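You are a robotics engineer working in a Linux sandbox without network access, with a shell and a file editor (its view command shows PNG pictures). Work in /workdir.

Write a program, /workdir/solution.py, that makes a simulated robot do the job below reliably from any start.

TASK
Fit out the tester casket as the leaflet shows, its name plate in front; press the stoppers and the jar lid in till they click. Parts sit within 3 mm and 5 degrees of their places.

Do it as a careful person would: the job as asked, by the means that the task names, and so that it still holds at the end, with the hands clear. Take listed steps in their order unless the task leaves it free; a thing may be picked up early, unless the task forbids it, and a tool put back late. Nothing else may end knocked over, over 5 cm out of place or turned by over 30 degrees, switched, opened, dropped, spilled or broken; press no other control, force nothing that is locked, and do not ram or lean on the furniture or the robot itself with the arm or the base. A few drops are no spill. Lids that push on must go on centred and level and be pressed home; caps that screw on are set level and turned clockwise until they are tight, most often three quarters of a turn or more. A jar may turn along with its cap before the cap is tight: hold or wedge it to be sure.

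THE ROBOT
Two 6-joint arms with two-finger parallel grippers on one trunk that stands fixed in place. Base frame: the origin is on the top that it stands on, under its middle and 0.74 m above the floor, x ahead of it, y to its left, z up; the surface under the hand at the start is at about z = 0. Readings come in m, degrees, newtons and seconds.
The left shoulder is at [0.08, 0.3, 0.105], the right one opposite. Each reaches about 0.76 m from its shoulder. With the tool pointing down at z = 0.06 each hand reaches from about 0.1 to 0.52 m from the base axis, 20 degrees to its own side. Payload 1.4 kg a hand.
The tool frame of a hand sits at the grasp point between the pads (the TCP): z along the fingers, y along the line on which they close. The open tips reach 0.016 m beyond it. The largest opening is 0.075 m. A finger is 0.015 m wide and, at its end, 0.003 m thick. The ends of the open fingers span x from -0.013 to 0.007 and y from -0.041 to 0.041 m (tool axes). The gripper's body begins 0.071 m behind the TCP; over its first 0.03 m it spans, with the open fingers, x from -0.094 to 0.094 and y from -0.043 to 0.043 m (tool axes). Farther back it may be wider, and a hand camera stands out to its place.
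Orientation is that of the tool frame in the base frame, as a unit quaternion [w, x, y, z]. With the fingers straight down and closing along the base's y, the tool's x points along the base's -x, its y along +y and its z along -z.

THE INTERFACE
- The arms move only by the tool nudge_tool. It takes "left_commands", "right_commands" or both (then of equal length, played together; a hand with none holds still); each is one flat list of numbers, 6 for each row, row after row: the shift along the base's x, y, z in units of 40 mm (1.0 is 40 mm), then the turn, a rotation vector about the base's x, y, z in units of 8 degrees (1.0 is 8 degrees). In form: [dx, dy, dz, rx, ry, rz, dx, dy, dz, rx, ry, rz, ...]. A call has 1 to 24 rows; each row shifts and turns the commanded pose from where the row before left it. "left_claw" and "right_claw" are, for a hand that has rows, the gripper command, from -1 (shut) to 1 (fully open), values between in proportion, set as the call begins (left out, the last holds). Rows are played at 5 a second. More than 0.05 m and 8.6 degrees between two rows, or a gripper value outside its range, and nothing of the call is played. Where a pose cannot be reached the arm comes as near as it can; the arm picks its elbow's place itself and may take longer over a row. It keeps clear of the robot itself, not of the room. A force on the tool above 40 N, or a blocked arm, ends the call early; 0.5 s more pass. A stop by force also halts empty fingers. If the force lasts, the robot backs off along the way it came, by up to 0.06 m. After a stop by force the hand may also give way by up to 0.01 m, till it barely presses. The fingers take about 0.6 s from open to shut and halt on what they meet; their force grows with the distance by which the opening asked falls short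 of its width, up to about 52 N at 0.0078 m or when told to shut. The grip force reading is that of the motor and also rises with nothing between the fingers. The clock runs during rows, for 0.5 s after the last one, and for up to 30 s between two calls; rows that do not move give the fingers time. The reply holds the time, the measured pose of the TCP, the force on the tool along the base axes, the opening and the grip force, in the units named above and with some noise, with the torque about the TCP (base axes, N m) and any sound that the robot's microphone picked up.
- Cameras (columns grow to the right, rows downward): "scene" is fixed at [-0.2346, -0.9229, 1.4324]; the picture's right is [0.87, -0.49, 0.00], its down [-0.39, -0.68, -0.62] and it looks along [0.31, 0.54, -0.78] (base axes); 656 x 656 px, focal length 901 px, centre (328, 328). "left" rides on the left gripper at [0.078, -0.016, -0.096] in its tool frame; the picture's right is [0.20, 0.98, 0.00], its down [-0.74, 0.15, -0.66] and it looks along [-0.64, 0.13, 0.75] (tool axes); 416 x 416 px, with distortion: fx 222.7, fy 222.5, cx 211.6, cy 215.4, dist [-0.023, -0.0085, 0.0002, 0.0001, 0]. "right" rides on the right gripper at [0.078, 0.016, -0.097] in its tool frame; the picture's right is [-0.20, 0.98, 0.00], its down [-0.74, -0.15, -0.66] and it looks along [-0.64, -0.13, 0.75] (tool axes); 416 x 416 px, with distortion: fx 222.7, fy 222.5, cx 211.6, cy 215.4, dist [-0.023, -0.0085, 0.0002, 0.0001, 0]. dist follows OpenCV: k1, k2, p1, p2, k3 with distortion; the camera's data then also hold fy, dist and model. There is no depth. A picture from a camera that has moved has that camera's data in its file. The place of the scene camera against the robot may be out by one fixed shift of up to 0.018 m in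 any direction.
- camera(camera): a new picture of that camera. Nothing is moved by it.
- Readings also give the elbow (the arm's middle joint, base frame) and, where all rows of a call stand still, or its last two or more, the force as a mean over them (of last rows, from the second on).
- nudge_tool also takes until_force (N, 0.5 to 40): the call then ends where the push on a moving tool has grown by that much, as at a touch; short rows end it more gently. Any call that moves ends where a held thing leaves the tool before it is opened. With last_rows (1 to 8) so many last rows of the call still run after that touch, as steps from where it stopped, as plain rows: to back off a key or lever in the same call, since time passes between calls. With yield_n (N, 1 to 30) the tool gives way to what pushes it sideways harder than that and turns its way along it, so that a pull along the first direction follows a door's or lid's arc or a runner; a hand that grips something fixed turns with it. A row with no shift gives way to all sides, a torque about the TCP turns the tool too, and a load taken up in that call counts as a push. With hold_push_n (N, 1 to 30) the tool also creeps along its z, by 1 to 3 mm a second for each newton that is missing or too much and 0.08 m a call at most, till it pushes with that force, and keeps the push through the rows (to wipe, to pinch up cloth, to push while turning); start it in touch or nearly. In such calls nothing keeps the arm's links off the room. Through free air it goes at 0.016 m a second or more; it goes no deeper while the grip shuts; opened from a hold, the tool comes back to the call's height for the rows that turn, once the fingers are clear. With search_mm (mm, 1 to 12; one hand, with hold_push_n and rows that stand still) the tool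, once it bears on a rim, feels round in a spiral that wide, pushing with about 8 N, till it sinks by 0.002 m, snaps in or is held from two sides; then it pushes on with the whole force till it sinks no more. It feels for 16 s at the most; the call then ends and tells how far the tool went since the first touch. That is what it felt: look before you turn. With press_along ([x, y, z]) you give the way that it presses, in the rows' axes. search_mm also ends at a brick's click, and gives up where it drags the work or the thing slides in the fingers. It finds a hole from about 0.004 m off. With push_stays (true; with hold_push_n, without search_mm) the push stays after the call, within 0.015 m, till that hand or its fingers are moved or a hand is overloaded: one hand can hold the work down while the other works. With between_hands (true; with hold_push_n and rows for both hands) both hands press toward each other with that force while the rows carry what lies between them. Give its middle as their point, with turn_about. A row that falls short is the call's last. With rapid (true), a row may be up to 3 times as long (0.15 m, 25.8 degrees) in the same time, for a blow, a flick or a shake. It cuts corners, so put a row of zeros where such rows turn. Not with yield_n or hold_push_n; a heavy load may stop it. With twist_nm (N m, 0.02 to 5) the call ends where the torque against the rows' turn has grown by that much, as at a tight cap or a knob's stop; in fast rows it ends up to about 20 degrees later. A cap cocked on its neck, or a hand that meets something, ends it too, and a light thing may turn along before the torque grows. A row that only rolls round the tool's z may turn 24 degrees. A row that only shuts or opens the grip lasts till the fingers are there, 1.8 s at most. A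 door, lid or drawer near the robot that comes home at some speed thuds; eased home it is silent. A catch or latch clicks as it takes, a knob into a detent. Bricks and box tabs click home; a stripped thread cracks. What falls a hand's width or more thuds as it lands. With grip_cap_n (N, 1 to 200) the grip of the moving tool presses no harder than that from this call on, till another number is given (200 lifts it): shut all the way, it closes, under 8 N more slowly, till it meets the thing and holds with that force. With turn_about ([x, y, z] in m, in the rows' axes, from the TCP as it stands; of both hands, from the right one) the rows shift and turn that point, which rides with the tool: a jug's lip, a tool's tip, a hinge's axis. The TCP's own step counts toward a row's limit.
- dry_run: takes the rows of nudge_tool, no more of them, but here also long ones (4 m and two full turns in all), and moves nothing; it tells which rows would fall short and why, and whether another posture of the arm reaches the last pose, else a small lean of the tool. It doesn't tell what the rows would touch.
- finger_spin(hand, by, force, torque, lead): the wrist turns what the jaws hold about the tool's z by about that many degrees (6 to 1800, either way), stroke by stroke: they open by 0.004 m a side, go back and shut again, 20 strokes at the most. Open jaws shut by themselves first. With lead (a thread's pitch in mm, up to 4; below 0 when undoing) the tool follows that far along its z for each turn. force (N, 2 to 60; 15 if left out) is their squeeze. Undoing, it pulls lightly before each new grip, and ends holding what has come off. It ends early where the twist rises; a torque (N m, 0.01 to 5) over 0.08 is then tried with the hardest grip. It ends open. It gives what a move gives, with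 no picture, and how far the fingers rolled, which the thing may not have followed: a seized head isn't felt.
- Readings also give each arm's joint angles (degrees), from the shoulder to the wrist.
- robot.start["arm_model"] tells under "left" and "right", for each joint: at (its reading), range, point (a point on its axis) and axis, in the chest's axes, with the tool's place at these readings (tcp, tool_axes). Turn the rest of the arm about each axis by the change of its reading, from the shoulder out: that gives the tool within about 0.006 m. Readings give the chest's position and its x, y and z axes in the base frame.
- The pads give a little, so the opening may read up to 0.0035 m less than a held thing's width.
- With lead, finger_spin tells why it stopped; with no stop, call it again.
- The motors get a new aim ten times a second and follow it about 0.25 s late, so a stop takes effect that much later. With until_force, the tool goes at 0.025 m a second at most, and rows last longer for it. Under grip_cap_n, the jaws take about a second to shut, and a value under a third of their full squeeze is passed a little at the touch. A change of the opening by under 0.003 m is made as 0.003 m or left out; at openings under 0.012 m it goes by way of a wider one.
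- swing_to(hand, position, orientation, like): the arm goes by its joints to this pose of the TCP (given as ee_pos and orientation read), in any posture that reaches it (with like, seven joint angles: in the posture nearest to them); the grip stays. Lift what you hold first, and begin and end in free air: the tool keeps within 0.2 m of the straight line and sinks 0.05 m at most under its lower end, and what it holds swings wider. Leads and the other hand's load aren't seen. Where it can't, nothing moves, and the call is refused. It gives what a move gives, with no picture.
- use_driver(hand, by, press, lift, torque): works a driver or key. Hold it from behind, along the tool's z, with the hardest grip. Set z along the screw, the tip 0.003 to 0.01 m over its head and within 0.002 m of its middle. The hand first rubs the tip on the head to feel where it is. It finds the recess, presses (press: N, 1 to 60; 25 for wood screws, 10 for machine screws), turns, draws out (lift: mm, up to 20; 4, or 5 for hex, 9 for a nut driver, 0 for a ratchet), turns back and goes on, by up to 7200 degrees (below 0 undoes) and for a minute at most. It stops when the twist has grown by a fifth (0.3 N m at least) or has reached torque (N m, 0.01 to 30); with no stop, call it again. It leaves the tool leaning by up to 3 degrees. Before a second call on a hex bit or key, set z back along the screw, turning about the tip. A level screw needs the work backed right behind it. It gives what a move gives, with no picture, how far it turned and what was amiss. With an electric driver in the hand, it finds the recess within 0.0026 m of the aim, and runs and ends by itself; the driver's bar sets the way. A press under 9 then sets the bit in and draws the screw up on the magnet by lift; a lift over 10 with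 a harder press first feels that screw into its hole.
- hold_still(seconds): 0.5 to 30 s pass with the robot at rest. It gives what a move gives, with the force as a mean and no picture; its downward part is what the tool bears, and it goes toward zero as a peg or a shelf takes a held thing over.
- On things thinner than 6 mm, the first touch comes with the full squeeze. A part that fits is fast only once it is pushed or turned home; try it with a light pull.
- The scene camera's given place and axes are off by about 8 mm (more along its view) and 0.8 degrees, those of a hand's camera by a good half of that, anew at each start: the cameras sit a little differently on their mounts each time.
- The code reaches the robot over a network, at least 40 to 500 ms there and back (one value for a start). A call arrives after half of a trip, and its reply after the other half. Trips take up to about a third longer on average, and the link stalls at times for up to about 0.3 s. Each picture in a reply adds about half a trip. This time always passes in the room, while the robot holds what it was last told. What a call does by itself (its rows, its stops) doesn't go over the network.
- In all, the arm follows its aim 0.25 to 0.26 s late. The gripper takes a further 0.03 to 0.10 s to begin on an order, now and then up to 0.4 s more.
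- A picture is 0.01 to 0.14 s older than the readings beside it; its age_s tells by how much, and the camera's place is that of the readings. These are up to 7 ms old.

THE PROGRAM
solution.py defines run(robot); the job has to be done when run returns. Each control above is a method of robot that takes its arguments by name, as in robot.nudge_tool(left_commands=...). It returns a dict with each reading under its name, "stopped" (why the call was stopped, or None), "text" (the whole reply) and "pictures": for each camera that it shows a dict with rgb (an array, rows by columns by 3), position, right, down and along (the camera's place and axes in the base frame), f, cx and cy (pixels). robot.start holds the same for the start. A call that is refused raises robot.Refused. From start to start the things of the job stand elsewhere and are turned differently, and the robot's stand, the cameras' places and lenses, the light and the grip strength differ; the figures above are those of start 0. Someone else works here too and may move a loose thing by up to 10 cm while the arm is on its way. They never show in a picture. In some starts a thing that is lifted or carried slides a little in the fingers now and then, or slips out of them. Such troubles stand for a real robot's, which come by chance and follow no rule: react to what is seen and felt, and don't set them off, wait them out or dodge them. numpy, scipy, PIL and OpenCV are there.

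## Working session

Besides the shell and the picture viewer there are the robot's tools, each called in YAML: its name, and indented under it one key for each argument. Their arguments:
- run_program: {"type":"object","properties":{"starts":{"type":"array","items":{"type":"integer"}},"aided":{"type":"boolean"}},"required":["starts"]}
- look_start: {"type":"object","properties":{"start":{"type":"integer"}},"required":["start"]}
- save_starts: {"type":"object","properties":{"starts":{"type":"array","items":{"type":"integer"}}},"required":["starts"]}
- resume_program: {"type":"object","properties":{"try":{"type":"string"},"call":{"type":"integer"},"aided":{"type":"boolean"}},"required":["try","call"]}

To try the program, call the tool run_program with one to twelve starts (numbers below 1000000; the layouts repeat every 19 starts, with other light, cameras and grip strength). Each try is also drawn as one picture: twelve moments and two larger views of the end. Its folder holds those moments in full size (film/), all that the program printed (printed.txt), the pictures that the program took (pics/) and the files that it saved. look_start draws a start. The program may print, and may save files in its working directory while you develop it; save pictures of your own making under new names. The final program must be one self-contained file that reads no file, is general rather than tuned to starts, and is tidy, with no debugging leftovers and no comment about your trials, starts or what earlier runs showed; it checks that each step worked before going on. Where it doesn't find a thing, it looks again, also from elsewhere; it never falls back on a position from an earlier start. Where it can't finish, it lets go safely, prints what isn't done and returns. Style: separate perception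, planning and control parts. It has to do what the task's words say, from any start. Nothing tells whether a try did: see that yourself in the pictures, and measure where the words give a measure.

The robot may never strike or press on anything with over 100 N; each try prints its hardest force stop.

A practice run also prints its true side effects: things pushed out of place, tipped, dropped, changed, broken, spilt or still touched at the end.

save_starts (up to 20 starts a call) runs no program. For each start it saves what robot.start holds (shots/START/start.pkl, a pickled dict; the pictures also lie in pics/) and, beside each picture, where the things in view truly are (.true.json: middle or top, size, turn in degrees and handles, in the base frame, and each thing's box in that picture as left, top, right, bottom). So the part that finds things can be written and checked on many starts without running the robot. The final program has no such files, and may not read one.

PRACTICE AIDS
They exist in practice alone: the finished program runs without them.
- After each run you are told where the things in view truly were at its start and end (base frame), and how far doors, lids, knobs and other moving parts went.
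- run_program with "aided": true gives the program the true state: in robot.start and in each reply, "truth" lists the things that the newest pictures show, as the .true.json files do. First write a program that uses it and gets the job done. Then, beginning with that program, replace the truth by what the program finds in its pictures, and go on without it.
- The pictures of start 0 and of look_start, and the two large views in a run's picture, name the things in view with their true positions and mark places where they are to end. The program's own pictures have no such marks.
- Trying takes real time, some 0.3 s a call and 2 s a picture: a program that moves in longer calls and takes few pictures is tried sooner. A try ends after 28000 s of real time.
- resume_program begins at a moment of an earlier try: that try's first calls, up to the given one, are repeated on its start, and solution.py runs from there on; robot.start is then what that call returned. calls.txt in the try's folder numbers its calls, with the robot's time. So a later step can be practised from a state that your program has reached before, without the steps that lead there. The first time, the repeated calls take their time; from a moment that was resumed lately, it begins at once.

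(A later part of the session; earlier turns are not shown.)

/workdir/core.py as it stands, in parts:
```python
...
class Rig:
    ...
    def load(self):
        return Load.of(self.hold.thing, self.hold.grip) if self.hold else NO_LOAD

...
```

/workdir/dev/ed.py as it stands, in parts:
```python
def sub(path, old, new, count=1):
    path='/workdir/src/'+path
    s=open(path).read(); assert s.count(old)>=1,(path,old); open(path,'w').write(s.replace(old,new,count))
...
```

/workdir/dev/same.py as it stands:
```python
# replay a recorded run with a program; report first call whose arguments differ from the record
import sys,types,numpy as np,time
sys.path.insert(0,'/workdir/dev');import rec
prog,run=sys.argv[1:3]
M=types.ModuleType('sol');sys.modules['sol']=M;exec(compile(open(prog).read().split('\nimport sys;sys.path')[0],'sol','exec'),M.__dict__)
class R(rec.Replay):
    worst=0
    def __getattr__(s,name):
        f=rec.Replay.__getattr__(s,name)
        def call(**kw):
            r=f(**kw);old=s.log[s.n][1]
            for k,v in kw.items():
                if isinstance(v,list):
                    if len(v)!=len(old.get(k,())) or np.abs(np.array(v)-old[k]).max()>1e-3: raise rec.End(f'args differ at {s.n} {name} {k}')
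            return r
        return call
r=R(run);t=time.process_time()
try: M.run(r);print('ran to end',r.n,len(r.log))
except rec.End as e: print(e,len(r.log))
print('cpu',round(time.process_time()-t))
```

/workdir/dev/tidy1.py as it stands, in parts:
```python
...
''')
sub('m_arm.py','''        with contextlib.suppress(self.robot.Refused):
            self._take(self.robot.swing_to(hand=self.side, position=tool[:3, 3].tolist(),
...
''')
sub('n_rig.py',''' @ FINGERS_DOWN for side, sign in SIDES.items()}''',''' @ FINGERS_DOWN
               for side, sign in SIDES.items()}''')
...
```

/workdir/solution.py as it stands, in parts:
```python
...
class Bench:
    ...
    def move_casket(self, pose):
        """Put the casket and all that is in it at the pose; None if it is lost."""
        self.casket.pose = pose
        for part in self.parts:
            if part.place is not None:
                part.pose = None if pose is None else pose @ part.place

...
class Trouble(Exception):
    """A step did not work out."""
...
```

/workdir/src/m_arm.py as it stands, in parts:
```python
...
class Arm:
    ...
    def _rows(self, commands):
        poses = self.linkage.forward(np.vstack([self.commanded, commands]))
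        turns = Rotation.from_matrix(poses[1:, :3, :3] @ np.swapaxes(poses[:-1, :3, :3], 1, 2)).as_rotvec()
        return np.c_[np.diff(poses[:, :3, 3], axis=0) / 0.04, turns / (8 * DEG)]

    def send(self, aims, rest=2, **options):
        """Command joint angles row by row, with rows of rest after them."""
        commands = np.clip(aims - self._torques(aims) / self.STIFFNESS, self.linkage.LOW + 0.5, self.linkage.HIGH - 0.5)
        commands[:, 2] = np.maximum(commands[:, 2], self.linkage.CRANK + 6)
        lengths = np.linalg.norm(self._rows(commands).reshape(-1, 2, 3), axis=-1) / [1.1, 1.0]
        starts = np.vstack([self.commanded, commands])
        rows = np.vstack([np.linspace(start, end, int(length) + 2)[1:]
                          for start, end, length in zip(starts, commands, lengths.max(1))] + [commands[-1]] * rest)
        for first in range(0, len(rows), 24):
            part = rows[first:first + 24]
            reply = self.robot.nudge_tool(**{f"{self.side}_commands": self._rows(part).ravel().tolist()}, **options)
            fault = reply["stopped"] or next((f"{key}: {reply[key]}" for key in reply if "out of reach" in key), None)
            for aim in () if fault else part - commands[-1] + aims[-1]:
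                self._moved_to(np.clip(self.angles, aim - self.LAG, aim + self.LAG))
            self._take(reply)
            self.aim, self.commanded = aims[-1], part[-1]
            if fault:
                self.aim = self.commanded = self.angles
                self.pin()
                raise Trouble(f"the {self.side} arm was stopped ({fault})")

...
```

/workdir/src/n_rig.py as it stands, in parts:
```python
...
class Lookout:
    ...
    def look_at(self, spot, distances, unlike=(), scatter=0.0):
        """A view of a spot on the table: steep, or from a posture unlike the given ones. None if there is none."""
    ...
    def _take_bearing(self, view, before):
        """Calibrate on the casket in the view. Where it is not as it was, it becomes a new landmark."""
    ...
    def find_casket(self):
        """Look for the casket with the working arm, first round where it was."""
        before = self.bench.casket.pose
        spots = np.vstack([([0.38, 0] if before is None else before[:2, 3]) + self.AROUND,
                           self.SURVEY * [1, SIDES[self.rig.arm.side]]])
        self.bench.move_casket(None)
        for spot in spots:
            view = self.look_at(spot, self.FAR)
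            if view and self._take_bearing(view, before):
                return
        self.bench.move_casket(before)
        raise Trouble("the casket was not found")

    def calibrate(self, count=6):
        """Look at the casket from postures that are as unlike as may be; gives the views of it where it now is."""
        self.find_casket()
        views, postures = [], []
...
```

run_program:
  starts: [173,177,178,179,180,181,182,183,184,185]
  aided: true

```text
start 173: the program ran to its end; ended at 2366 s after 1216 calls; force stops 0; side effects: none; picture: runs/035_start173/film.png
truly, at the start (base frame, m): tester casket middle [0.3, -0.229, 0.021], turned 2.0 degrees; long divider middle [0.477, -0.408, 0.022], turned -90.0 degrees; short divider middle [0.429, -0.356, 0.022], turned -90.0 degrees; short divider middle [0.43, -0.46, 0.022], turned -90.0 degrees; short divider middle [0.381, -0.409, 0.022], turned -90.0 degrees; red decanter middle [0.503, 0.226, 0.032], turned 59.0 degrees; green decanter middle [0.355, 0.252, 0.032], turned 107.0 degrees; blue decanter middle [0.161, 0.11, 0.032], turned -57.0 degrees; purple decanter middle [0.281, 0.084, 0.032], turned 170.0 degrees; yellow decanter middle [0.141, -0.11, 0.032], turned -26.0 degrees; white decanter middle [0.371, 0.036, 0.032], turned -66.0 degrees; oudh jar middle [0.295, 0.162, 0.028], turned 109.0 degrees; copper funnel middle [0.357, -0.066, 0.028], turned -66.0 degrees; decanter stopper middle [0.45, -0.208, 0.009], turned -119.0 degrees; decanter stopper middle [0.319, -0.452, 0.009], turned -124.0 degrees; decanter stopper middle [0.514, -0.194, 0.009], turned -68.0 degrees
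truly, at the end (base frame, m): tester casket middle [0.213, 0.008, 0.021], turned -90.0 degrees; long divider middle [0.212, 0.008, 0.025], turned -90.0 degrees; short divider middle [0.213, 0.008, 0.025], turned 0.0 degrees; short divider middle [0.213, -0.034, 0.025], turned 0.0 degrees; short divider middle [0.213, 0.05, 0.025], turned 0.0 degrees; red decanter middle [0.233, 0.072, 0.042], turned -1.0 degrees; green decanter middle [0.233, 0.03, 0.042], turned -91.0 degrees; blue decanter middle [0.232, -0.014, 0.042], turned -91.0 degrees; purple decanter middle [0.191, 0.072, 0.042], turned 0.0 degrees; yellow decanter middle [0.191, 0.028, 0.042], turned 91.0 degrees; white decanter middle [0.192, -0.012, 0.042], turned -90.0 degrees; oudh jar middle [0.234, -0.054, 0.038], turned 130.0 degrees; copper funnel middle [0.19, -0.055, 0.038], turned -5.0 degrees; decanter stopper middle [0.232, 0.03, 0.079], turned 16.0 degrees; decanter stopper middle [0.192, -0.012, 0.079], turned -90.0 degrees; decanter stopper middle [0.191, 0.028, 0.079], turned 70.0 degrees
Done: the casket is fitted out, and the stoppers and the lid have clicked.
404 TROUBLE the left arm was stopped (stopped in row 8 (left hand): the held thing left the tool; the commande
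404 TROUBLE the left arm was stopped (stopped in row 8 (left hand): the held thing left the tool; the commande
407 LOST green decanter [0.321 0.218 0.045]
calls 1216 t 2366 cpu 158

start 177: the program ran to its end; ended at 2009 s after 1087 calls; force stops 0; side effects: none; picture: runs/035_start177/film.png
truly, at the start (base frame, m): tester casket middle [0.378, -0.096, 0.021], turned -80.0 degrees; long divider middle [0.473, -0.359, 0.022], turned -85.0 degrees; short divider middle [0.421, -0.311, 0.022], turned -85.0 degrees; short divider middle [0.43, -0.415, 0.022], turned -85.0 degrees; short divider middle [0.378, -0.368, 0.022], turned -85.0 degrees; red decanter middle [0.124, -0.072, 0.032], turned -159.0 degrees; green decanter middle [0.184, -0.133, 0.032], turned -103.0 degrees; blue decanter middle [0.406, 0.206, 0.032], turned -22.0 degrees; purple decanter middle [0.369, 0.114, 0.032], turned 161.0 degrees; yellow decanter middle [0.284, 0.076, 0.032], turned 154.0 degrees; white decanter middle [0.396, 0.271, 0.032], turned -74.0 degrees; oudh jar middle [0.487, 0.199, 0.028], turned 86.0 degrees; copper funnel middle [0.591, 0.166, 0.028], turned -37.0 degrees; decanter stopper middle [0.258, -0.126, 0.009], turned -122.0 degrees; decanter stopper middle [0.18, -0.051, 0.009], turned -53.0 degrees; decanter stopper middle [0.239, -0.257, 0.009], turned 73.0 degrees
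truly, at the end (base frame, m): tester casket middle [0.206, 0.019, 0.021], turned -90.0 degrees; long divider middle [0.205, 0.019, 0.025], turned -90.0 degrees; short divider middle [0.205, 0.02, 0.025], turned -180.0 degrees; short divider middle [0.206, 0.061, 0.025], turned 0.0 degrees; short divider middle [0.205, -0.022, 0.025], turned 0.0 degrees; red decanter middle [0.226, 0.083, 0.042], turned 90.0 degrees; green decanter middle [0.226, 0.041, 0.042], turned -90.0 degrees; blue decanter middle [0.225, -0.001, 0.042], turned -90.0 degrees; purple decanter middle [0.183, 0.083, 0.042], turned 90.0 degrees; yellow decanter middle [0.184, 0.041, 0.042], turned 87.0 degrees; white decanter middle [0.185, 0.0, 0.042], turned 0.0 degrees; oudh jar middle [0.225, -0.042, 0.038], turned 53.0 degrees; copper funnel middle [0.185, -0.042, 0.038], turned -169.0 degrees; decanter stopper middle [0.184, 0.041, 0.079], turned 52.0 degrees; decanter stopper middle [0.226, 0.041, 0.079], turned 107.0 degrees; decanter stopper middle [0.226, 0.083, 0.079], turned 122.0 degrees
Done: the casket is fitted out, and the stoppers and the lid have clicked.
calls 1087 t 2009 cpu 149

start 178: the program ran to its end; ended at 2397 s after 1121 calls; force stops 0; side effects: none; picture: runs/035_start178/film.png
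truly, at the start (base frame, m): tester casket middle [0.34, -0.002, 0.021], turned -91.0 degrees; long divider middle [0.468, -0.289, 0.022], turned -95.0 degrees; short divider middle [0.424, -0.233, 0.022], turned -95.0 degrees; short divider middle [0.416, -0.337, 0.022], turned -95.0 degrees; short divider middle [0.372, -0.281, 0.022], turned -95.0 degrees; red decanter middle [0.197, -0.089, 0.032], turned 41.0 degrees; green decanter middle [0.232, -0.205, 0.032], turned 162.0 degrees; blue decanter middle [0.453, 0.003, 0.032], turned -175.0 degrees; purple decanter middle [0.385, 0.184, 0.032], turned 161.0 degrees; yellow decanter middle [0.282, 0.266, 0.032], turned 140.0 degrees; white decanter middle [0.494, 0.236, 0.032], turned 47.0 degrees; oudh jar middle [0.243, 0.133, 0.028], turned -97.0 degrees; copper funnel middle [0.452, 0.38, 0.028], turned 117.0 degrees; decanter stopper middle [0.474, -0.126, 0.009], turned -86.0 degrees; decanter stopper middle [0.229, -0.032, 0.009], turned 133.0 degrees; decanter stopper middle [0.527, -0.356, 0.009], turned 84.0 degrees
truly, at the end (base frame, m): tester casket middle [0.206, 0.0, 0.021], turned -90.0 degrees; long divider middle [0.206, 0.001, 0.025], turned 90.0 degrees; short divider middle [0.206, 0.001, 0.025], turned 180.0 degrees; short divider middle [0.206, 0.042, 0.025], turned 0.0 degrees; short divider middle [0.206, -0.042, 0.025], turned 180.0 degrees; red decanter middle [0.227, 0.062, 0.042], turned 90.0 degrees; green decanter middle [0.226, 0.021, 0.042], turned 180.0 degrees; blue decanter middle [0.226, -0.019, 0.042], turned 180.0 degrees; purple decanter middle [0.185, 0.064, 0.042], turned 90.0 degrees; yellow decanter middle [0.184, 0.023, 0.042], turned 89.0 degrees; white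 decanter middle [0.184, -0.019, 0.042], turned 0.0 degrees; oudh jar middle [0.225, -0.061, 0.038], turned -56.0 degrees; copper funnel middle [0.184, -0.061, 0.038], turned 56.0 degrees; decanter stopper middle [0.227, 0.062, 0.079], turned 76.0 degrees; decanter stopper middle [0.185, 0.064, 0.079], turned 103.0 degrees; decanter stopper middle [0.226, 0.021, 0.079], turned 62.0 degrees
Done: the casket is fitted out, and the stoppers and the lid have clicked.
367 LOST blue decanter [0.453 0.002 -0.000]
378 FOUND blue decanter [0.468 -0.063 0.032] [0.0 0.0 1.0] False |T [0.467 -0.063 0.032] -177 0
calls 1121 t 2397 cpu 142

start 179: the program ran to its end; ended at 2012 s after 1073 calls; force stops 0; side effects: none; picture: runs/035_start179/film.png
truly, at the start (base frame, m): tester casket middle [0.417, 0.043, 0.021], turned 75.0 degrees; long divider middle [0.477, -0.18, 0.022], turned -78.0 degrees; short divider middle [0.419, -0.139, 0.022], turned -78.0 degrees; short divider middle [0.441, -0.241, 0.022], turned -78.0 degrees; short divider middle [0.383, -0.2, 0.022], turned -78.0 degrees; red decanter middle [0.189, 0.338, 0.032], turned -12.0 degrees; green decanter middle [0.274, 0.048, 0.032], turned -153.0 degrees; blue decanter middle [0.31, 0.277, 0.032], turned -143.0 degrees; white decanter middle [0.38, 0.503, 0.032], turned -166.0 degrees; oudh jar middle [0.425, 0.312, 0.028], turned 38.0 degrees; copper funnel middle [0.585, 0.282, 0.028], turned 167.0 degrees; decanter stopper middle [0.19, -0.215, 0.009], turned 88.0 degrees; decanter stopper middle [0.247, -0.401, 0.009], turned -60.0 degrees; decanter stopper middle [0.214, 0.088, 0.009], turned -26.0 degrees; decanter stopper middle [0.239, -0.301, 0.009], turned 58.0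 degrees; decanter stopper middle [0.212, -0.248, 0.009], turned -163.0 degrees
truly, at the end (base frame, m): tester casket middle [0.212, -0.004, 0.021], turned -91.0 degrees; long divider middle [0.211, -0.004, 0.025], turned 89.0 degrees; short divider middle [0.212, -0.004, 0.025], turned 179.0 degrees; short divider middle [0.211, -0.046, 0.025], turned -1.0 degrees; short divider middle [0.212, 0.038, 0.025], turned 179.0 degrees; red decanter middle [0.232, 0.059, 0.042], turned 178.0 degrees; green decanter middle [0.232, 0.017, 0.042], turned -91.0 degrees; blue decanter middle [0.232, -0.025, 0.042], turned 89.0 degrees; purple decanter middle [0.19, 0.06, 0.042], turned -91.0 degrees; yellow decanter middle [0.191, 0.017, 0.042], turned -90.0 degrees; white decanter middle [0.189, -0.025, 0.042], turned 89.0 degrees; oudh jar middle [0.23, -0.067, 0.038], turned -20.0 degrees; copper funnel middle [0.189, -0.065, 0.038], turned 36.0 degrees; decanter stopper middle [0.191, 0.017, 0.079], turned -27.0 degrees; decanter stopper middle [0.232, 0.059, 0.079], turned -32.0 degrees; decanter stopper middle [0.232, 0.017, 0.079], turned 17.0 degrees
Done: the casket is fitted out, and the stoppers and the lid have clicked.
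127 LOST casket [0.418 0.043 0.001]
calls 1073 t 2012 cpu 126

start 180: the program ran to its end; ended at 1946 s after 1122 calls; force stops 0; side effects: none; picture: runs/035_start180/film.png
truly, at the start (base frame, m): tester casket middle [0.334, -0.026, 0.021], turned 3.0 degrees; long divider middle [0.473, -0.21, 0.022], turned -90.0 degrees; short divider middle [0.425, -0.158, 0.022], turned -90.0 degrees; short divider middle [0.425, -0.262, 0.022], turned -90.0 degrees; short divider middle [0.377, -0.21, 0.022], turned -90.0 degrees; red decanter middle [0.618, 0.376, 0.032], turned 97.0 degrees; green decanter middle [0.389, 0.183, 0.032], turned -61.0 degrees; blue decanter middle [0.155, 0.359, 0.032], turned -10.0 degrees; purple decanter middle [0.195, 0.213, 0.032], turned -14.0 degrees; yellow decanter middle [0.503, 0.277, 0.032], turned 171.0 degrees; white decanter middle [0.436, 0.442, 0.032], turned -167.0 degrees; oudh jar middle [0.314, 0.248, 0.028], turned -18.0 degrees; copper funnel middle [0.361, 0.089, 0.028], turned -20.0 degrees; decanter stopper middle [0.503, 0.016, 0.009], turned 86.0 degrees; decanter stopper middle [0.24, 0.103, 0.009], turned -36.0 degrees; decanter stopper middle [0.195, 0.047, 0.009], turned -28.0 degrees
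truly, at the end (base frame, m): tester casket middle [0.21, 0.009, 0.021], turned -90.0 degrees; long divider middle [0.209, 0.009, 0.025], turned 90.0 degrees; short divider middle [0.209, 0.009, 0.025], turned 180.0 degrees; short divider middle [0.209, -0.033, 0.025], turned 0.0 degrees; short divider middle [0.209, 0.051, 0.025], turned 180.0 degrees; red decanter middle [0.229, 0.072, 0.042], turned 1.0 degrees; green decanter middle [0.23, 0.031, 0.042], turned -88.0 degrees; blue decanter middle [0.23, -0.012, 0.042], turned 179.0 degrees; purple decanter middle [0.187, 0.071, 0.042], turned -90.0 degrees; yellow decanter middle [0.188, 0.031, 0.042], turned 90.0 degrees; white decanter middle [0.188, -0.013, 0.042], turned 91.0 degrees; oudh jar middle [0.23, -0.054, 0.038], turned 90.0 degrees; copper funnel middle [0.189, -0.053, 0.038], turned -68.0 degrees; decanter stopper middle [0.188, -0.013, 0.079], turned -14.0 degrees; decanter stopper middle [0.23, -0.012, 0.079], turned 62.0 degrees; decanter stopper middle [0.229, 0.072, 0.079], turned 16.0 degrees
Done: the casket is fitted out, and the stoppers and the lid have clicked.
401 TROUBLE the left arm was stopped (stopped in row 5 (left hand): the held thing left the tool; the commande
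404 LOST green decanter [0.389 0.183 0.027]
415 FOUND green decanter [0.390 0.184 0.032] [0.0 0.0 1.0] False |T [0.390 0.183 0.032] -59 0
calls 1122 t 1946 cpu 143

start 181: the program ran to its end; ended at 1810 s after 1038 calls; force stops 0; side effects: none; picture: runs/035_start181/film.png
truly, at the start (base frame, m): tester casket middle [0.355, -0.035, 0.021], turned -83.0 degrees; long divider middle [0.474, -0.301, 0.022], turned -75.0 degrees; short divider middle [0.414, -0.263, 0.022], turned -75.0 degrees; short divider middle [0.441, -0.363, 0.022], turned -75.0 degrees; short divider middle [0.381, -0.325, 0.022], turned -75.0 degrees; red decanter middle [0.507, -0.082, 0.032], turned 71.0 degrees; green decanter middle [0.411, 0.185, 0.032], turned -121.0 degrees; blue decanter middle [0.468, 0.078, 0.032], turned -174.0 degrees; purple decanter middle [0.091, 0.114, 0.032], turned -81.0 degrees; yellow decanter middle [0.334, 0.146, 0.032], turned 96.0 degrees; white decanter middle [0.489, -0.003, 0.032], turned 37.0 degrees; oudh jar middle [0.464, 0.395, 0.028], turned -93.0 degrees; copper funnel middle [0.533, 0.289, 0.028], turned 173.0 degrees; decanter stopper middle [0.24, -0.273, 0.009], turned 143.0 degrees; decanter stopper middle [0.278, -0.494, 0.009], turned 59.0 degrees; decanter stopper middle [0.291, -0.53, 0.009], turned 150.0 degrees
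truly, at the end (base frame, m): tester casket middle [0.207, -0.001, 0.021], turned -90.0 degrees; long divider middle [0.206, -0.001, 0.025], turned -90.0 degrees; short divider middle [0.207, 0.04, 0.025], turned 0.0 degrees; short divider middle [0.207, -0.001, 0.025], turned 0.0 degrees; short divider middle [0.207, -0.043, 0.025], turned 0.0 degrees; red decanter middle [0.227, 0.061, 0.042], turned 90.0 degrees; green decanter middle [0.226, 0.02, 0.042], turned -90.0 degrees; blue decanter middle [0.227, -0.023, 0.042], turned 90.0 degrees; purple decanter middle [0.185, 0.061, 0.042], turned -180.0 degrees; yellow decanter middle [0.186, 0.021, 0.042], turned 0.0 degrees; white decanter middle [0.185, -0.023, 0.042], turned 0.0 degrees; oudh jar middle [0.227, -0.063, 0.038], turned -167.0 degrees; copper funnel middle [0.185, -0.063, 0.038], turned 132.0 degrees; decanter stopper middle [0.185, -0.023, 0.079], turned -106.0 degrees; decanter stopper middle [0.186, 0.021, 0.079], turned 106.0 degrees; decanter stopper middle [0.185, 0.061, 0.079], turned 107.0 degrees
Done: the casket is fitted out, and the stoppers and the lid have clicked.
calls 1038 t 1810 cpu 121

start 182: the program ran to its end; ended at 2113 s after 1051 calls; force stops 0; side effects: none; picture: runs/035_start182/film.png
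truly, at the start (base frame, m): tester casket middle [0.256, -0.05, 0.021], turned -149.0 degrees; long divider middle [0.467, -0.282, 0.022], turned -97.0 degrees; short divider middle [0.426, -0.224, 0.022], turned -97.0 degrees; short divider middle [0.413, -0.328, 0.022], turned -97.0 degrees; short divider middle [0.372, -0.27, 0.022], turned -97.0 degrees; red decanter middle [0.514, 0.281, 0.032], turned 135.0 degrees; green decanter middle [0.213, 0.364, 0.032], turned -45.0 degrees; blue decanter middle [0.064, 0.07, 0.032], turned -144.0 degrees; purple decanter middle [0.398, 0.195, 0.032], turned -78.0 degrees; yellow decanter middle [0.439, 0.373, 0.032], turned -33.0 degrees; white decanter middle [0.444, -0.001, 0.032], turned -106.0 degrees; oudh jar middle [0.204, 0.12, 0.028], turned 102.0 degrees; copper funnel middle [0.168, 0.253, 0.028], turned 8.0 degrees; decanter stopper middle [0.486, -0.438, 0.009], turned 159.0 degrees; decanter stopper middle [0.541, -0.368, 0.009], turned -112.0 degrees; decanter stopper middle [0.255, -0.476, 0.009], turned -179.0 degrees
truly, at the end (base frame, m): tester casket middle [0.209, -0.011, 0.021], turned -90.0 degrees; long divider middle [0.209, -0.01, 0.025], turned 90.0 degrees; short divider middle [0.209, -0.052, 0.025], turned -180.0 degrees; short divider middle [0.209, -0.011, 0.025], turned 0.0 degrees; short divider middle [0.209, 0.032, 0.025], turned 180.0 degrees; red decanter middle [0.229, 0.051, 0.042], turned 90.0 degrees; green decanter middle [0.231, 0.011, 0.042], turned 180.0 degrees; blue decanter middle [0.228, -0.031, 0.042], turned -91.0 degrees; purple decanter middle [0.187, 0.053, 0.042], turned 180.0 degrees; yellow decanter middle [0.189, 0.011, 0.042], turned -90.0 degrees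; white decanter middle [0.187, -0.033, 0.042], turned -90.0 degrees; oudh jar middle [0.229, -0.073, 0.038], turned 144.0 degrees; copper funnel middle [0.187, -0.072, 0.038], turned 20.0 degrees; decanter stopper middle [0.189, 0.011, 0.079], turned 106.0 degrees; decanter stopper middle [0.228, -0.031, 0.079], turned -15.0 degrees; decanter stopper middle [0.187, -0.033, 0.079], turned -105.0 degrees
Done: the casket is fitted out, and the stoppers and the lid have clicked.
calls 1051 t 2113 cpu 129

start 183: the program ran to its end; ended at 2111 s after 1156 calls; force stops 0; side effects: none; picture: runs/035_start183/film.png
truly, at the start (base frame, m): tester casket middle [0.422, -0.003, 0.021], turned -141.0 degrees; long divider middle [0.455, -0.354, 0.022], turned -94.0 degrees; short divider middle [0.411, -0.299, 0.022], turned -94.0 degrees; short divider middle [0.403, -0.402, 0.022], turned -94.0 degrees; short divider middle [0.359, -0.347, 0.022], turned -94.0 degrees; green decanter middle [0.566, 0.183, 0.032], turned 126.0 degrees; blue decanter middle [0.182, 0.255, 0.032], turned 59.0 degrees; purple decanter middle [0.393, 0.289, 0.032], turned 92.0 degrees; yellow decanter middle [0.136, -0.008, 0.032], turned 1.0 degrees; white decanter middle [0.327, 0.138, 0.032], turned -81.0 degrees; oudh jar middle [0.199, -0.022, 0.028], turned -148.0 degrees; copper funnel middle [0.362, 0.198, 0.028], turned -80.0 degrees; decanter stopper middle [0.188, -0.348, 0.009], turned 140.0 degrees; decanter stopper middle [0.187, -0.243, 0.009], turned -43.0 degrees; decanter stopper middle [0.531, -0.421, 0.009], turned 137.0 degrees; decanter stopper middle [0.506, -0.155, 0.009], turned -123.0 degrees
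truly, at the end (base frame, m): tester casket middle [0.217, -0.007, 0.021], turned -90.0 degrees; long divider middle [0.216, -0.007, 0.025], turned -90.0 degrees; short divider middle [0.216, -0.006, 0.025], turned -180.0 degrees; short divider middle [0.216, 0.035, 0.025], turned 0.0 degrees; red decanter middle [0.237, 0.057, 0.042], turned -91.0 degrees; green decanter middle [0.236, 0.015, 0.042], turned 90.0 degrees; blue decanter middle [0.237, -0.028, 0.042], turned -90.0 degrees; purple decanter middle [0.195, 0.056, 0.042], turned 0.0 degrees; yellow decanter middle [0.195, 0.015, 0.042], turned 92.0 degrees; white decanter middle [0.195, -0.028, 0.042], turned -179.0 degrees; oudh jar middle [0.236, -0.069, 0.038], turned 159.0 degrees; decanter stopper middle [0.195, 0.056, 0.079], turned 104.0 degrees; decanter stopper middle [0.237, 0.057, 0.079], turned 105.0 degrees; decanter stopper middle [0.236, 0.015, 0.079], turned 83.0 degrees; decanter stopper middle [0.237, -0.028, 0.079], turned -16.0 degrees; decanter stopper middle [0.195, 0.015, 0.079], turned 92.0 degrees
Done: the casket is fitted out, and the stoppers and the lid have clicked.
350 TROUBLE the funnel did not go in
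calls 1156 t 2111 cpu 140

start 184: the program ran to its end; ended at 2241 s after 1067 calls; force stops 0; side effects: none; picture: runs/035_start184/film.png
truly, at the start (base frame, m): tester casket middle [0.256, -0.136, 0.021], turned -30.0 degrees; long divider middle [0.432, -0.356, 0.022], turned -92.0 degrees; short divider middle [0.386, -0.302, 0.022], turned -92.0 degrees; short divider middle [0.382, -0.406, 0.022], turned -92.0 degrees; short divider middle [0.336, -0.352, 0.022], turned -92.0 degrees; red decanter middle [0.539, 0.269, 0.032], turned 110.0 degrees; green decanter middle [0.403, 0.032, 0.032], turned -42.0 degrees; blue decanter middle [0.161, 0.085, 0.032], turned 122.0 degrees; purple decanter middle [0.178, 0.153, 0.032], turned 110.0 degrees; yellow decanter middle [0.33, 0.045, 0.032], turned 37.0 degrees; white decanter middle [0.275, 0.137, 0.032], turned -98.0 degrees; oudh jar middle [0.523, 0.169, 0.028], turned 49.0 degrees; copper funnel middle [0.338, 0.219, 0.028], turned -3.0 degrees; decanter stopper middle [0.175, -0.319, 0.009], turned -21.0 degrees; decanter stopper middle [0.492, -0.36, 0.009], turned -56.0 degrees; decanter stopper middle [0.233, -0.518, 0.009], turned -174.0 degrees
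truly, at the end (base frame, m): tester casket middle [0.208, 0.0, 0.021], turned -90.0 degrees; long divider middle [0.208, 0.001, 0.025], turned -90.0 degrees; short divider middle [0.207, 0.042, 0.025], turned -180.0 degrees; short divider middle [0.208, -0.042, 0.025], turned 0.0 degrees; short divider middle [0.208, 0.0, 0.025], turned 0.0 degrees; red decanter middle [0.228, 0.064, 0.042], turned 0.0 degrees; green decanter middle [0.229, 0.02, 0.042], turned -90.0 degrees; blue decanter middle [0.228, -0.02, 0.042], turned 89.0 degrees; purple decanter middle [0.187, 0.063, 0.042], turned 2.0 degrees; yellow decanter middle [0.187, 0.022, 0.042], turned 0.0 degrees; white decanter middle [0.187, -0.02, 0.042], turned 178.0 degrees; oudh jar middle [0.228, -0.061, 0.038], turned -5.0 degrees; copper funnel middle [0.187, -0.062, 0.038], turned -65.0 degrees; decanter stopper middle [0.229, 0.02, 0.079], turned 43.0 degrees; decanter stopper middle [0.187, 0.022, 0.079], turned -14.0 degrees; decanter stopper middle [0.227, 0.064, 0.079], turned 107.0 degrees
Done: the casket is fitted out, and the stoppers and the lid have clicked.
calls 1067 t 2241 cpu 142

start 185: the program ran to its end; ended at 1970 s after 1117 calls; force stops 0; side effects: none; picture: runs/035_start185/film.png
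truly, at the start (base frame, m): tester casket middle [0.3, 0.1, 0.021], turned -90.0 degrees; long divider middle [0.426, -0.184, 0.022], turned -88.0 degrees; short divider middle [0.376, -0.134, 0.022], turned -88.0 degrees; short divider middle [0.38, -0.238, 0.022], turned -88.0 degrees; short divider middle [0.33, -0.187, 0.022], turned -88.0 degrees; red decanter middle [0.239, 0.237, 0.032], turned -42.0 degrees; green decanter middle [0.493, 0.524, 0.032], turned -112.0 degrees; blue decanter middle [0.318, 0.549, 0.032], turned 119.0 degrees; purple decanter middle [0.431, 0.04, 0.032], turned -93.0 degrees; yellow decanter middle [0.236, 0.359, 0.032], turned -147.0 degrees; white decanter middle [0.123, 0.151, 0.032], turned 113.0 degrees; oudh jar middle [0.421, 0.149, 0.028], turned -142.0 degrees; decanter stopper middle [0.183, -0.151, 0.009], turned 160.0 degrees; decanter stopper middle [0.136, -0.004, 0.009], turned 92.0 degrees; decanter stopper middle [0.223, 0.144, 0.009], turned 121.0 degrees; decanter stopper middle [0.24, -0.355, 0.009], turned 113.0 degrees
truly, at the end (base frame, m): tester casket middle [0.215, 0.062, 0.021], turned -90.0 degrees; long divider middle [0.215, 0.061, 0.025], turned -90.0 degrees; short divider middle [0.215, 0.104, 0.025], turned 180.0 degrees; short divider middle [0.215, 0.062, 0.025], turned -180.0 degrees; short divider middle [0.215, 0.02, 0.025], turned -180.0 degrees; red decanter middle [0.236, 0.126, 0.042], turned -90.0 degrees; green decanter middle [0.235, 0.083, 0.042], turned 90.0 degrees; blue decanter middle [0.235, 0.04, 0.042], turned 91.0 degrees; purple decanter middle [0.193, 0.125, 0.042], turned -90.0 degrees; yellow decanter middle [0.194, 0.084, 0.042], turned 180.0 degrees; white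 decanter middle [0.194, 0.041, 0.042], turned 90.0 degrees; oudh jar middle [0.236, -0.001, 0.038], turned -119.0 degrees; copper funnel middle [0.193, 0.0, 0.038], turned -36.0 degrees; decanter stopper middle [0.235, 0.04, 0.079], turned 2.0 degrees; decanter stopper middle [0.194, 0.084, 0.079], turned -16.0 degrees; decanter stopper middle [0.235, 0.083, 0.079], turned 30.0 degrees
Done: the casket is fitted out, and the stoppers and the lid have clicked.
327 LOST jar [0.421 0.150 -0.000]
338 FOUND jar [0.402 0.089 0.028] [0.0 0.0 1.0] False |T [0.401 0.088 0.028] -137 0
calls 1117 t 1970 cpu 154
```

```bash
cd /workdir && cat > dev/endcheck.py <<'EOF'
# last known true poses (aided record) against the leaflet's places
import sys,glob,numpy as np
sys.path.insert(0,'/workdir/dev');import rec
CELL={'copper funnel':(63,-21),'oudh jar':(63,21),'blue decanter':(21,21),'green decanter':(-21,21),'red decanter':(-63,21),'white decanter':(21,-21),'yellow decanter':(-21,-21),'purple decanter':(-63,-21)}
for d in sorted(glob.glob(f'/workdir/runs/{sys.argv[1]}_*')):
    log=rec.load(d.split('/')[-1]);last={};snaps=0
    for n,(name,kw,r) in enumerate(log):
        snaps+='snap' in (r.get('heard') or '')
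        if r.get('truth') and name=='camera':
            g={}
            for t in r['truth']: g.setdefault(t['name'],[]).append(t)
            for k,v in g.items():
                if n>len(log)-60 and len(v)>=len(last.get(k,(0,[]))[1]): last[k]=(n,v)
    c=last['tester casket'][1][0];a=np.radians(c['yaw']);R=np.array([[np.cos(a),np.sin(a)],[-np.sin(a),np.cos(a)]])
    loc=lambda t:R@(np.array(t['centre'][:2])-c['centre'][:2])*1e3
    worst=max((np.linalg.norm(loc(last[k][1][0])-p),k) for k,p in CELL.items() if k in last)
    print(d[-8:],'snaps',snaps,'cells',sum(k in last for k in CELL),'worst %.1f %s'%worst,{k[-7:]:[t['centre'][2] for t in v] for k,(n,v) in last.items() if k not in CELL and 'casket' not in k and 'rack' not in k},'tilt',max(t['tilt'] for k,(n,v) in last.items() for t in v if 'leaflet' not in k))
EOF
python3 dev/endcheck.py 035; grep -n -B14 -A22 "funnel did not go in" runs/035_start183/log.txt | cut -c1-150; ls runs/035_start183/pics | tail -4
```

```text
start173 snaps 7 cells 8 worst 2.2 blue decanter {'divider': [0.025, 0.025, 0.025], 'stopper': [0.079, 0.079, 0.079]} tilt 0
start177 snaps 7 cells 8 worst 2.8 oudh jar {'divider': [0.025, 0.025, 0.025], 'stopper': [0.079, 0.079, 0.079]} tilt 0
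start178 snaps 7 cells 8 worst 2.8 oudh jar {'divider': [0.025, 0.025, 0.025], 'stopper': [0.079, 0.079, 0.079]} tilt 2
start179 snaps 7 cells 8 worst 2.2 purple decanter {'divider': [0.025, 0.025, 0.025], 'stopper': [0.079, 0.079, 0.079]} tilt 0
start180 snaps 7 cells 8 worst 2.2 purple decanter {'divider': [0.025, 0.025, 0.025], 'stopper': [0.079, 0.079, 0.079]} tilt 1
start181 snaps 7 cells 8 worst 2.0 green decanter {'divider': [0.025, 0.025, 0.025], 'stopper': [0.079, 0.079, 0.079]} tilt 0
start182 snaps 7 cells 8 worst 2.2 copper funnel {'divider': [0.025, 0.025, 0.025], 'stopper': [0.079, 0.079, 0.079]} tilt 0
start183 snaps 7 cells 8 worst 2.2 oudh jar {'divider': [0.025, 0.025, 0.025], 'stopper': [0.079, 0.079, 0.079]} tilt 1
start184 snaps 7 cells 8 worst 2.2 oudh jar {'divider': [0.025, 0.025, 0.025], 'stopper': [0.079, 0.079, 0.079]} tilt 1
start185 snaps 7 cells 8 worst 1.4 blue decanter {'divider': [0.025, 0.025, 0.025], 'stopper': [0.079, 0.079, 0.079]} tilt 0
203-312 measure casket 0.89 0.50 265 [-0.098 -0.200 -0.040] [0.070 0.017 0.027] |T [0.216 -0.007 0.021] -90 0
204-312 measure short divider 0.99 0.97 72 [-0.467 0.190 -0.185] [-0.038 0.159 0.135]
205-312 in short divider [-0.467 0.192 -0.184]
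206-312 STEP funnel (t 632 cpu 67)
207-312 plan funnel left 0.63 True tilt 0.00 0.00 [0.363 0.196] [0.196 -0.069]
208-315 measure funnel 0.89 0.62 82 [-0.3 2.0 0.6] [0.1 0.1 1.7] |T [0.362 0.198 0.028] -80 0
209-319 measure funnel 0.88 0.85 117 [-0.406 0.730 -0.445] [-0.070 -0.097 0.000] |T [0.362 0.198 0.028] -80 0
210-325 took funnel [-0.1 2.2 0.3 -0.4 -0.0 -0.0]
211-326 width 5.50
212-332 grip funnel 0.98 0.88 62 [-0.9 -0.0 0.8 0.1 0.2 -0.0] |T [0.197 -0.074 0.091] 32 2
213-332 measure casket 0.90 0.50 229 [0.103 -0.086 0.296] [0.282 -0.178 0.011] |T [0.216 -0.007 0.021] -90 0
214-337 entered [-0.8 0.9 29.6] 0.87
215-343 entered [-0.2 1.0 29.9] 0.61
216-349 entered [-1.3 -1.8 28.0] 2.49
217:350 TROUBLE the funnel did not go in
218-355 grip funnel 0.98 0.91 63 [-2.6 -0.0 1.0 0.0 2.8 0.0] |T [0.196 -0.071 0.089] 32 2
219-355 measure casket 0.80 0.50 233 [-0.132 -0.186 0.142] [-0.175 0.035 -0.063] |T [0.216 -0.007 0.021] -90 0
220-360 entered [0.5 -0.4 23.6] 6.88
221-361 seated [0.1 -1.1 -0.0]
222-365 measure casket 0.88 0.50 199 [-0.514 -0.108 -0.026] [-0.159 -0.046 0.016] |T [0.216 -0.007 0.021] -90 0
223-365 measure funnel 0.82 0.83 94 [0.352 -0.012 -0.300] [-0.018 0.048 0.000] |T [0.197 -0.070 0.038] 33 0
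224-365 in funnel [0.013 0.351 -0.301] |T [0.197 -0.070 0.038] 33 0
225-365 STEP jar (t 721 cpu 69)
226-365 plan jar right 0.39 True tilt 0.00 0.00 [0.204 -0.152] [0.238 -0.069]
227-370 measure jar 0.91 0.80 133 [-1.1 -0.8 -0.1] [0.0 -0.1 -2.5] |T [0.202 -0.153 0.028] -69 0
228-374 measure jar 0.95 0.97 205 [0.6 1.8 -0.1] [0.024 -0.012 -0.000] |T [0.202 -0.153 0.028] -69 0
229-380 took jar [0.4 0.2 -0.4 -0.0 0.1 -0.1]
230-381 width 34.00
231-386 grip jar 0.93 0.94 140 [-1.0 0.2 0.5 0.2 -0.3 -0.0] |T [0.238 -0.067 0.089] 159 0
232-386 measure casket 0.89 0.50 135 [-0.313 0.595 -0.045] [-0.010 0.177 -0.176] |T [0.216 -0.007 0.021] -90 0
233-390 entered [-0.7 -0.4 22.5] 7.97
234-391 seated [0.3 -0.9 -0.6]
235-395 measure casket 0.93 0.50 137 [0.267 -0.639 -0.214] [-0.003 -0.086 -0.019] |T [0.216 -0.007 0.021] -90 0
236-395 measure jar 0.85 0.97 156 [-1.4 0.0 -0.8] [-0.089 0.046 0.000] |T [0.236 -0.069 0.038] 159 0
237-395 in jar [-0.0 -1.4 -0.8] |T [0.236 -0.069 0.038] 159 0
238-395 STEP blue decanter (t 781 cpu 71)
239-395 plan blue decanter left 0.72 True tilt 15.00 0.00 [0.181 0.256] [0.237 -0.027]
993_left.json
993_left.png
999_left.json
999_left.png
```

```bash
cd /workdir && export OMP_NUM_THREADS=1 OPENBLAS_NUM_THREADS=1 && python3 - <<'EOF'
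import sys;sys.path.insert(0,'/workdir/dev')
from ed import *
sub('n_rig.py','''        for spot in spots:
            view = self.look_at(spot, self.FAR)
            if view and self._take_bearing(view, before):
                return
        self.bench.move_casket(before)
        raise Trouble("the casket was not found")
''','''        try:
            for spot in spots:
                view = self.look_at(spot, self.FAR)
                if view and self._take_bearing(view, before):
                    return
            raise Trouble("the casket was not found")
        except Trouble:
            self.bench.move_casket(before)
            raise
''')
sub('m_arm.py','''            reply = self.robot.nudge_tool(**{f"{self.side}_commands": self._rows(part).ravel().tolist()}, **options)
''','''            try:
                reply = self.robot.nudge_tool(**{f"{self.side}_commands": self._rows(part).ravel().tolist()}, **options)
            except self.robot.Refused as refusal:
                raise Trouble(f"the {self.side} arm refused a move ({refusal})") from refusal
''')
EOF
python3 build.py final && python3 dev/lint.py && for s in 173 179; do (timeout 550 python3 dev/same.py solution.py 035_start$s > /tmp/s$s.txt 2>&1 &) ; done; sleep 170; cat /tmp/s173.txt /tmp/s179.txt
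```

```text
unused ['_']
unused local likely_spots {'score'}
2708 lines; >120: 0 >130: 0 max 120
[]
Done: the casket is fitted out, and the stoppers and the lid have clicked.
ran to end 1073 1074
cpu 143
```

```bash
cd /workdir && sleep 10; cat /tmp/s173.txt; cp solution.py dev/final_036.py; pgrep -fa same.py; tail -3 solution.py
```

```text
Done: the casket is fitted out, and the stoppers and the lid have clicked.
ran to end 1216 1217
cpu 177

def run(robot):
    Job(robot).carry_on()
```

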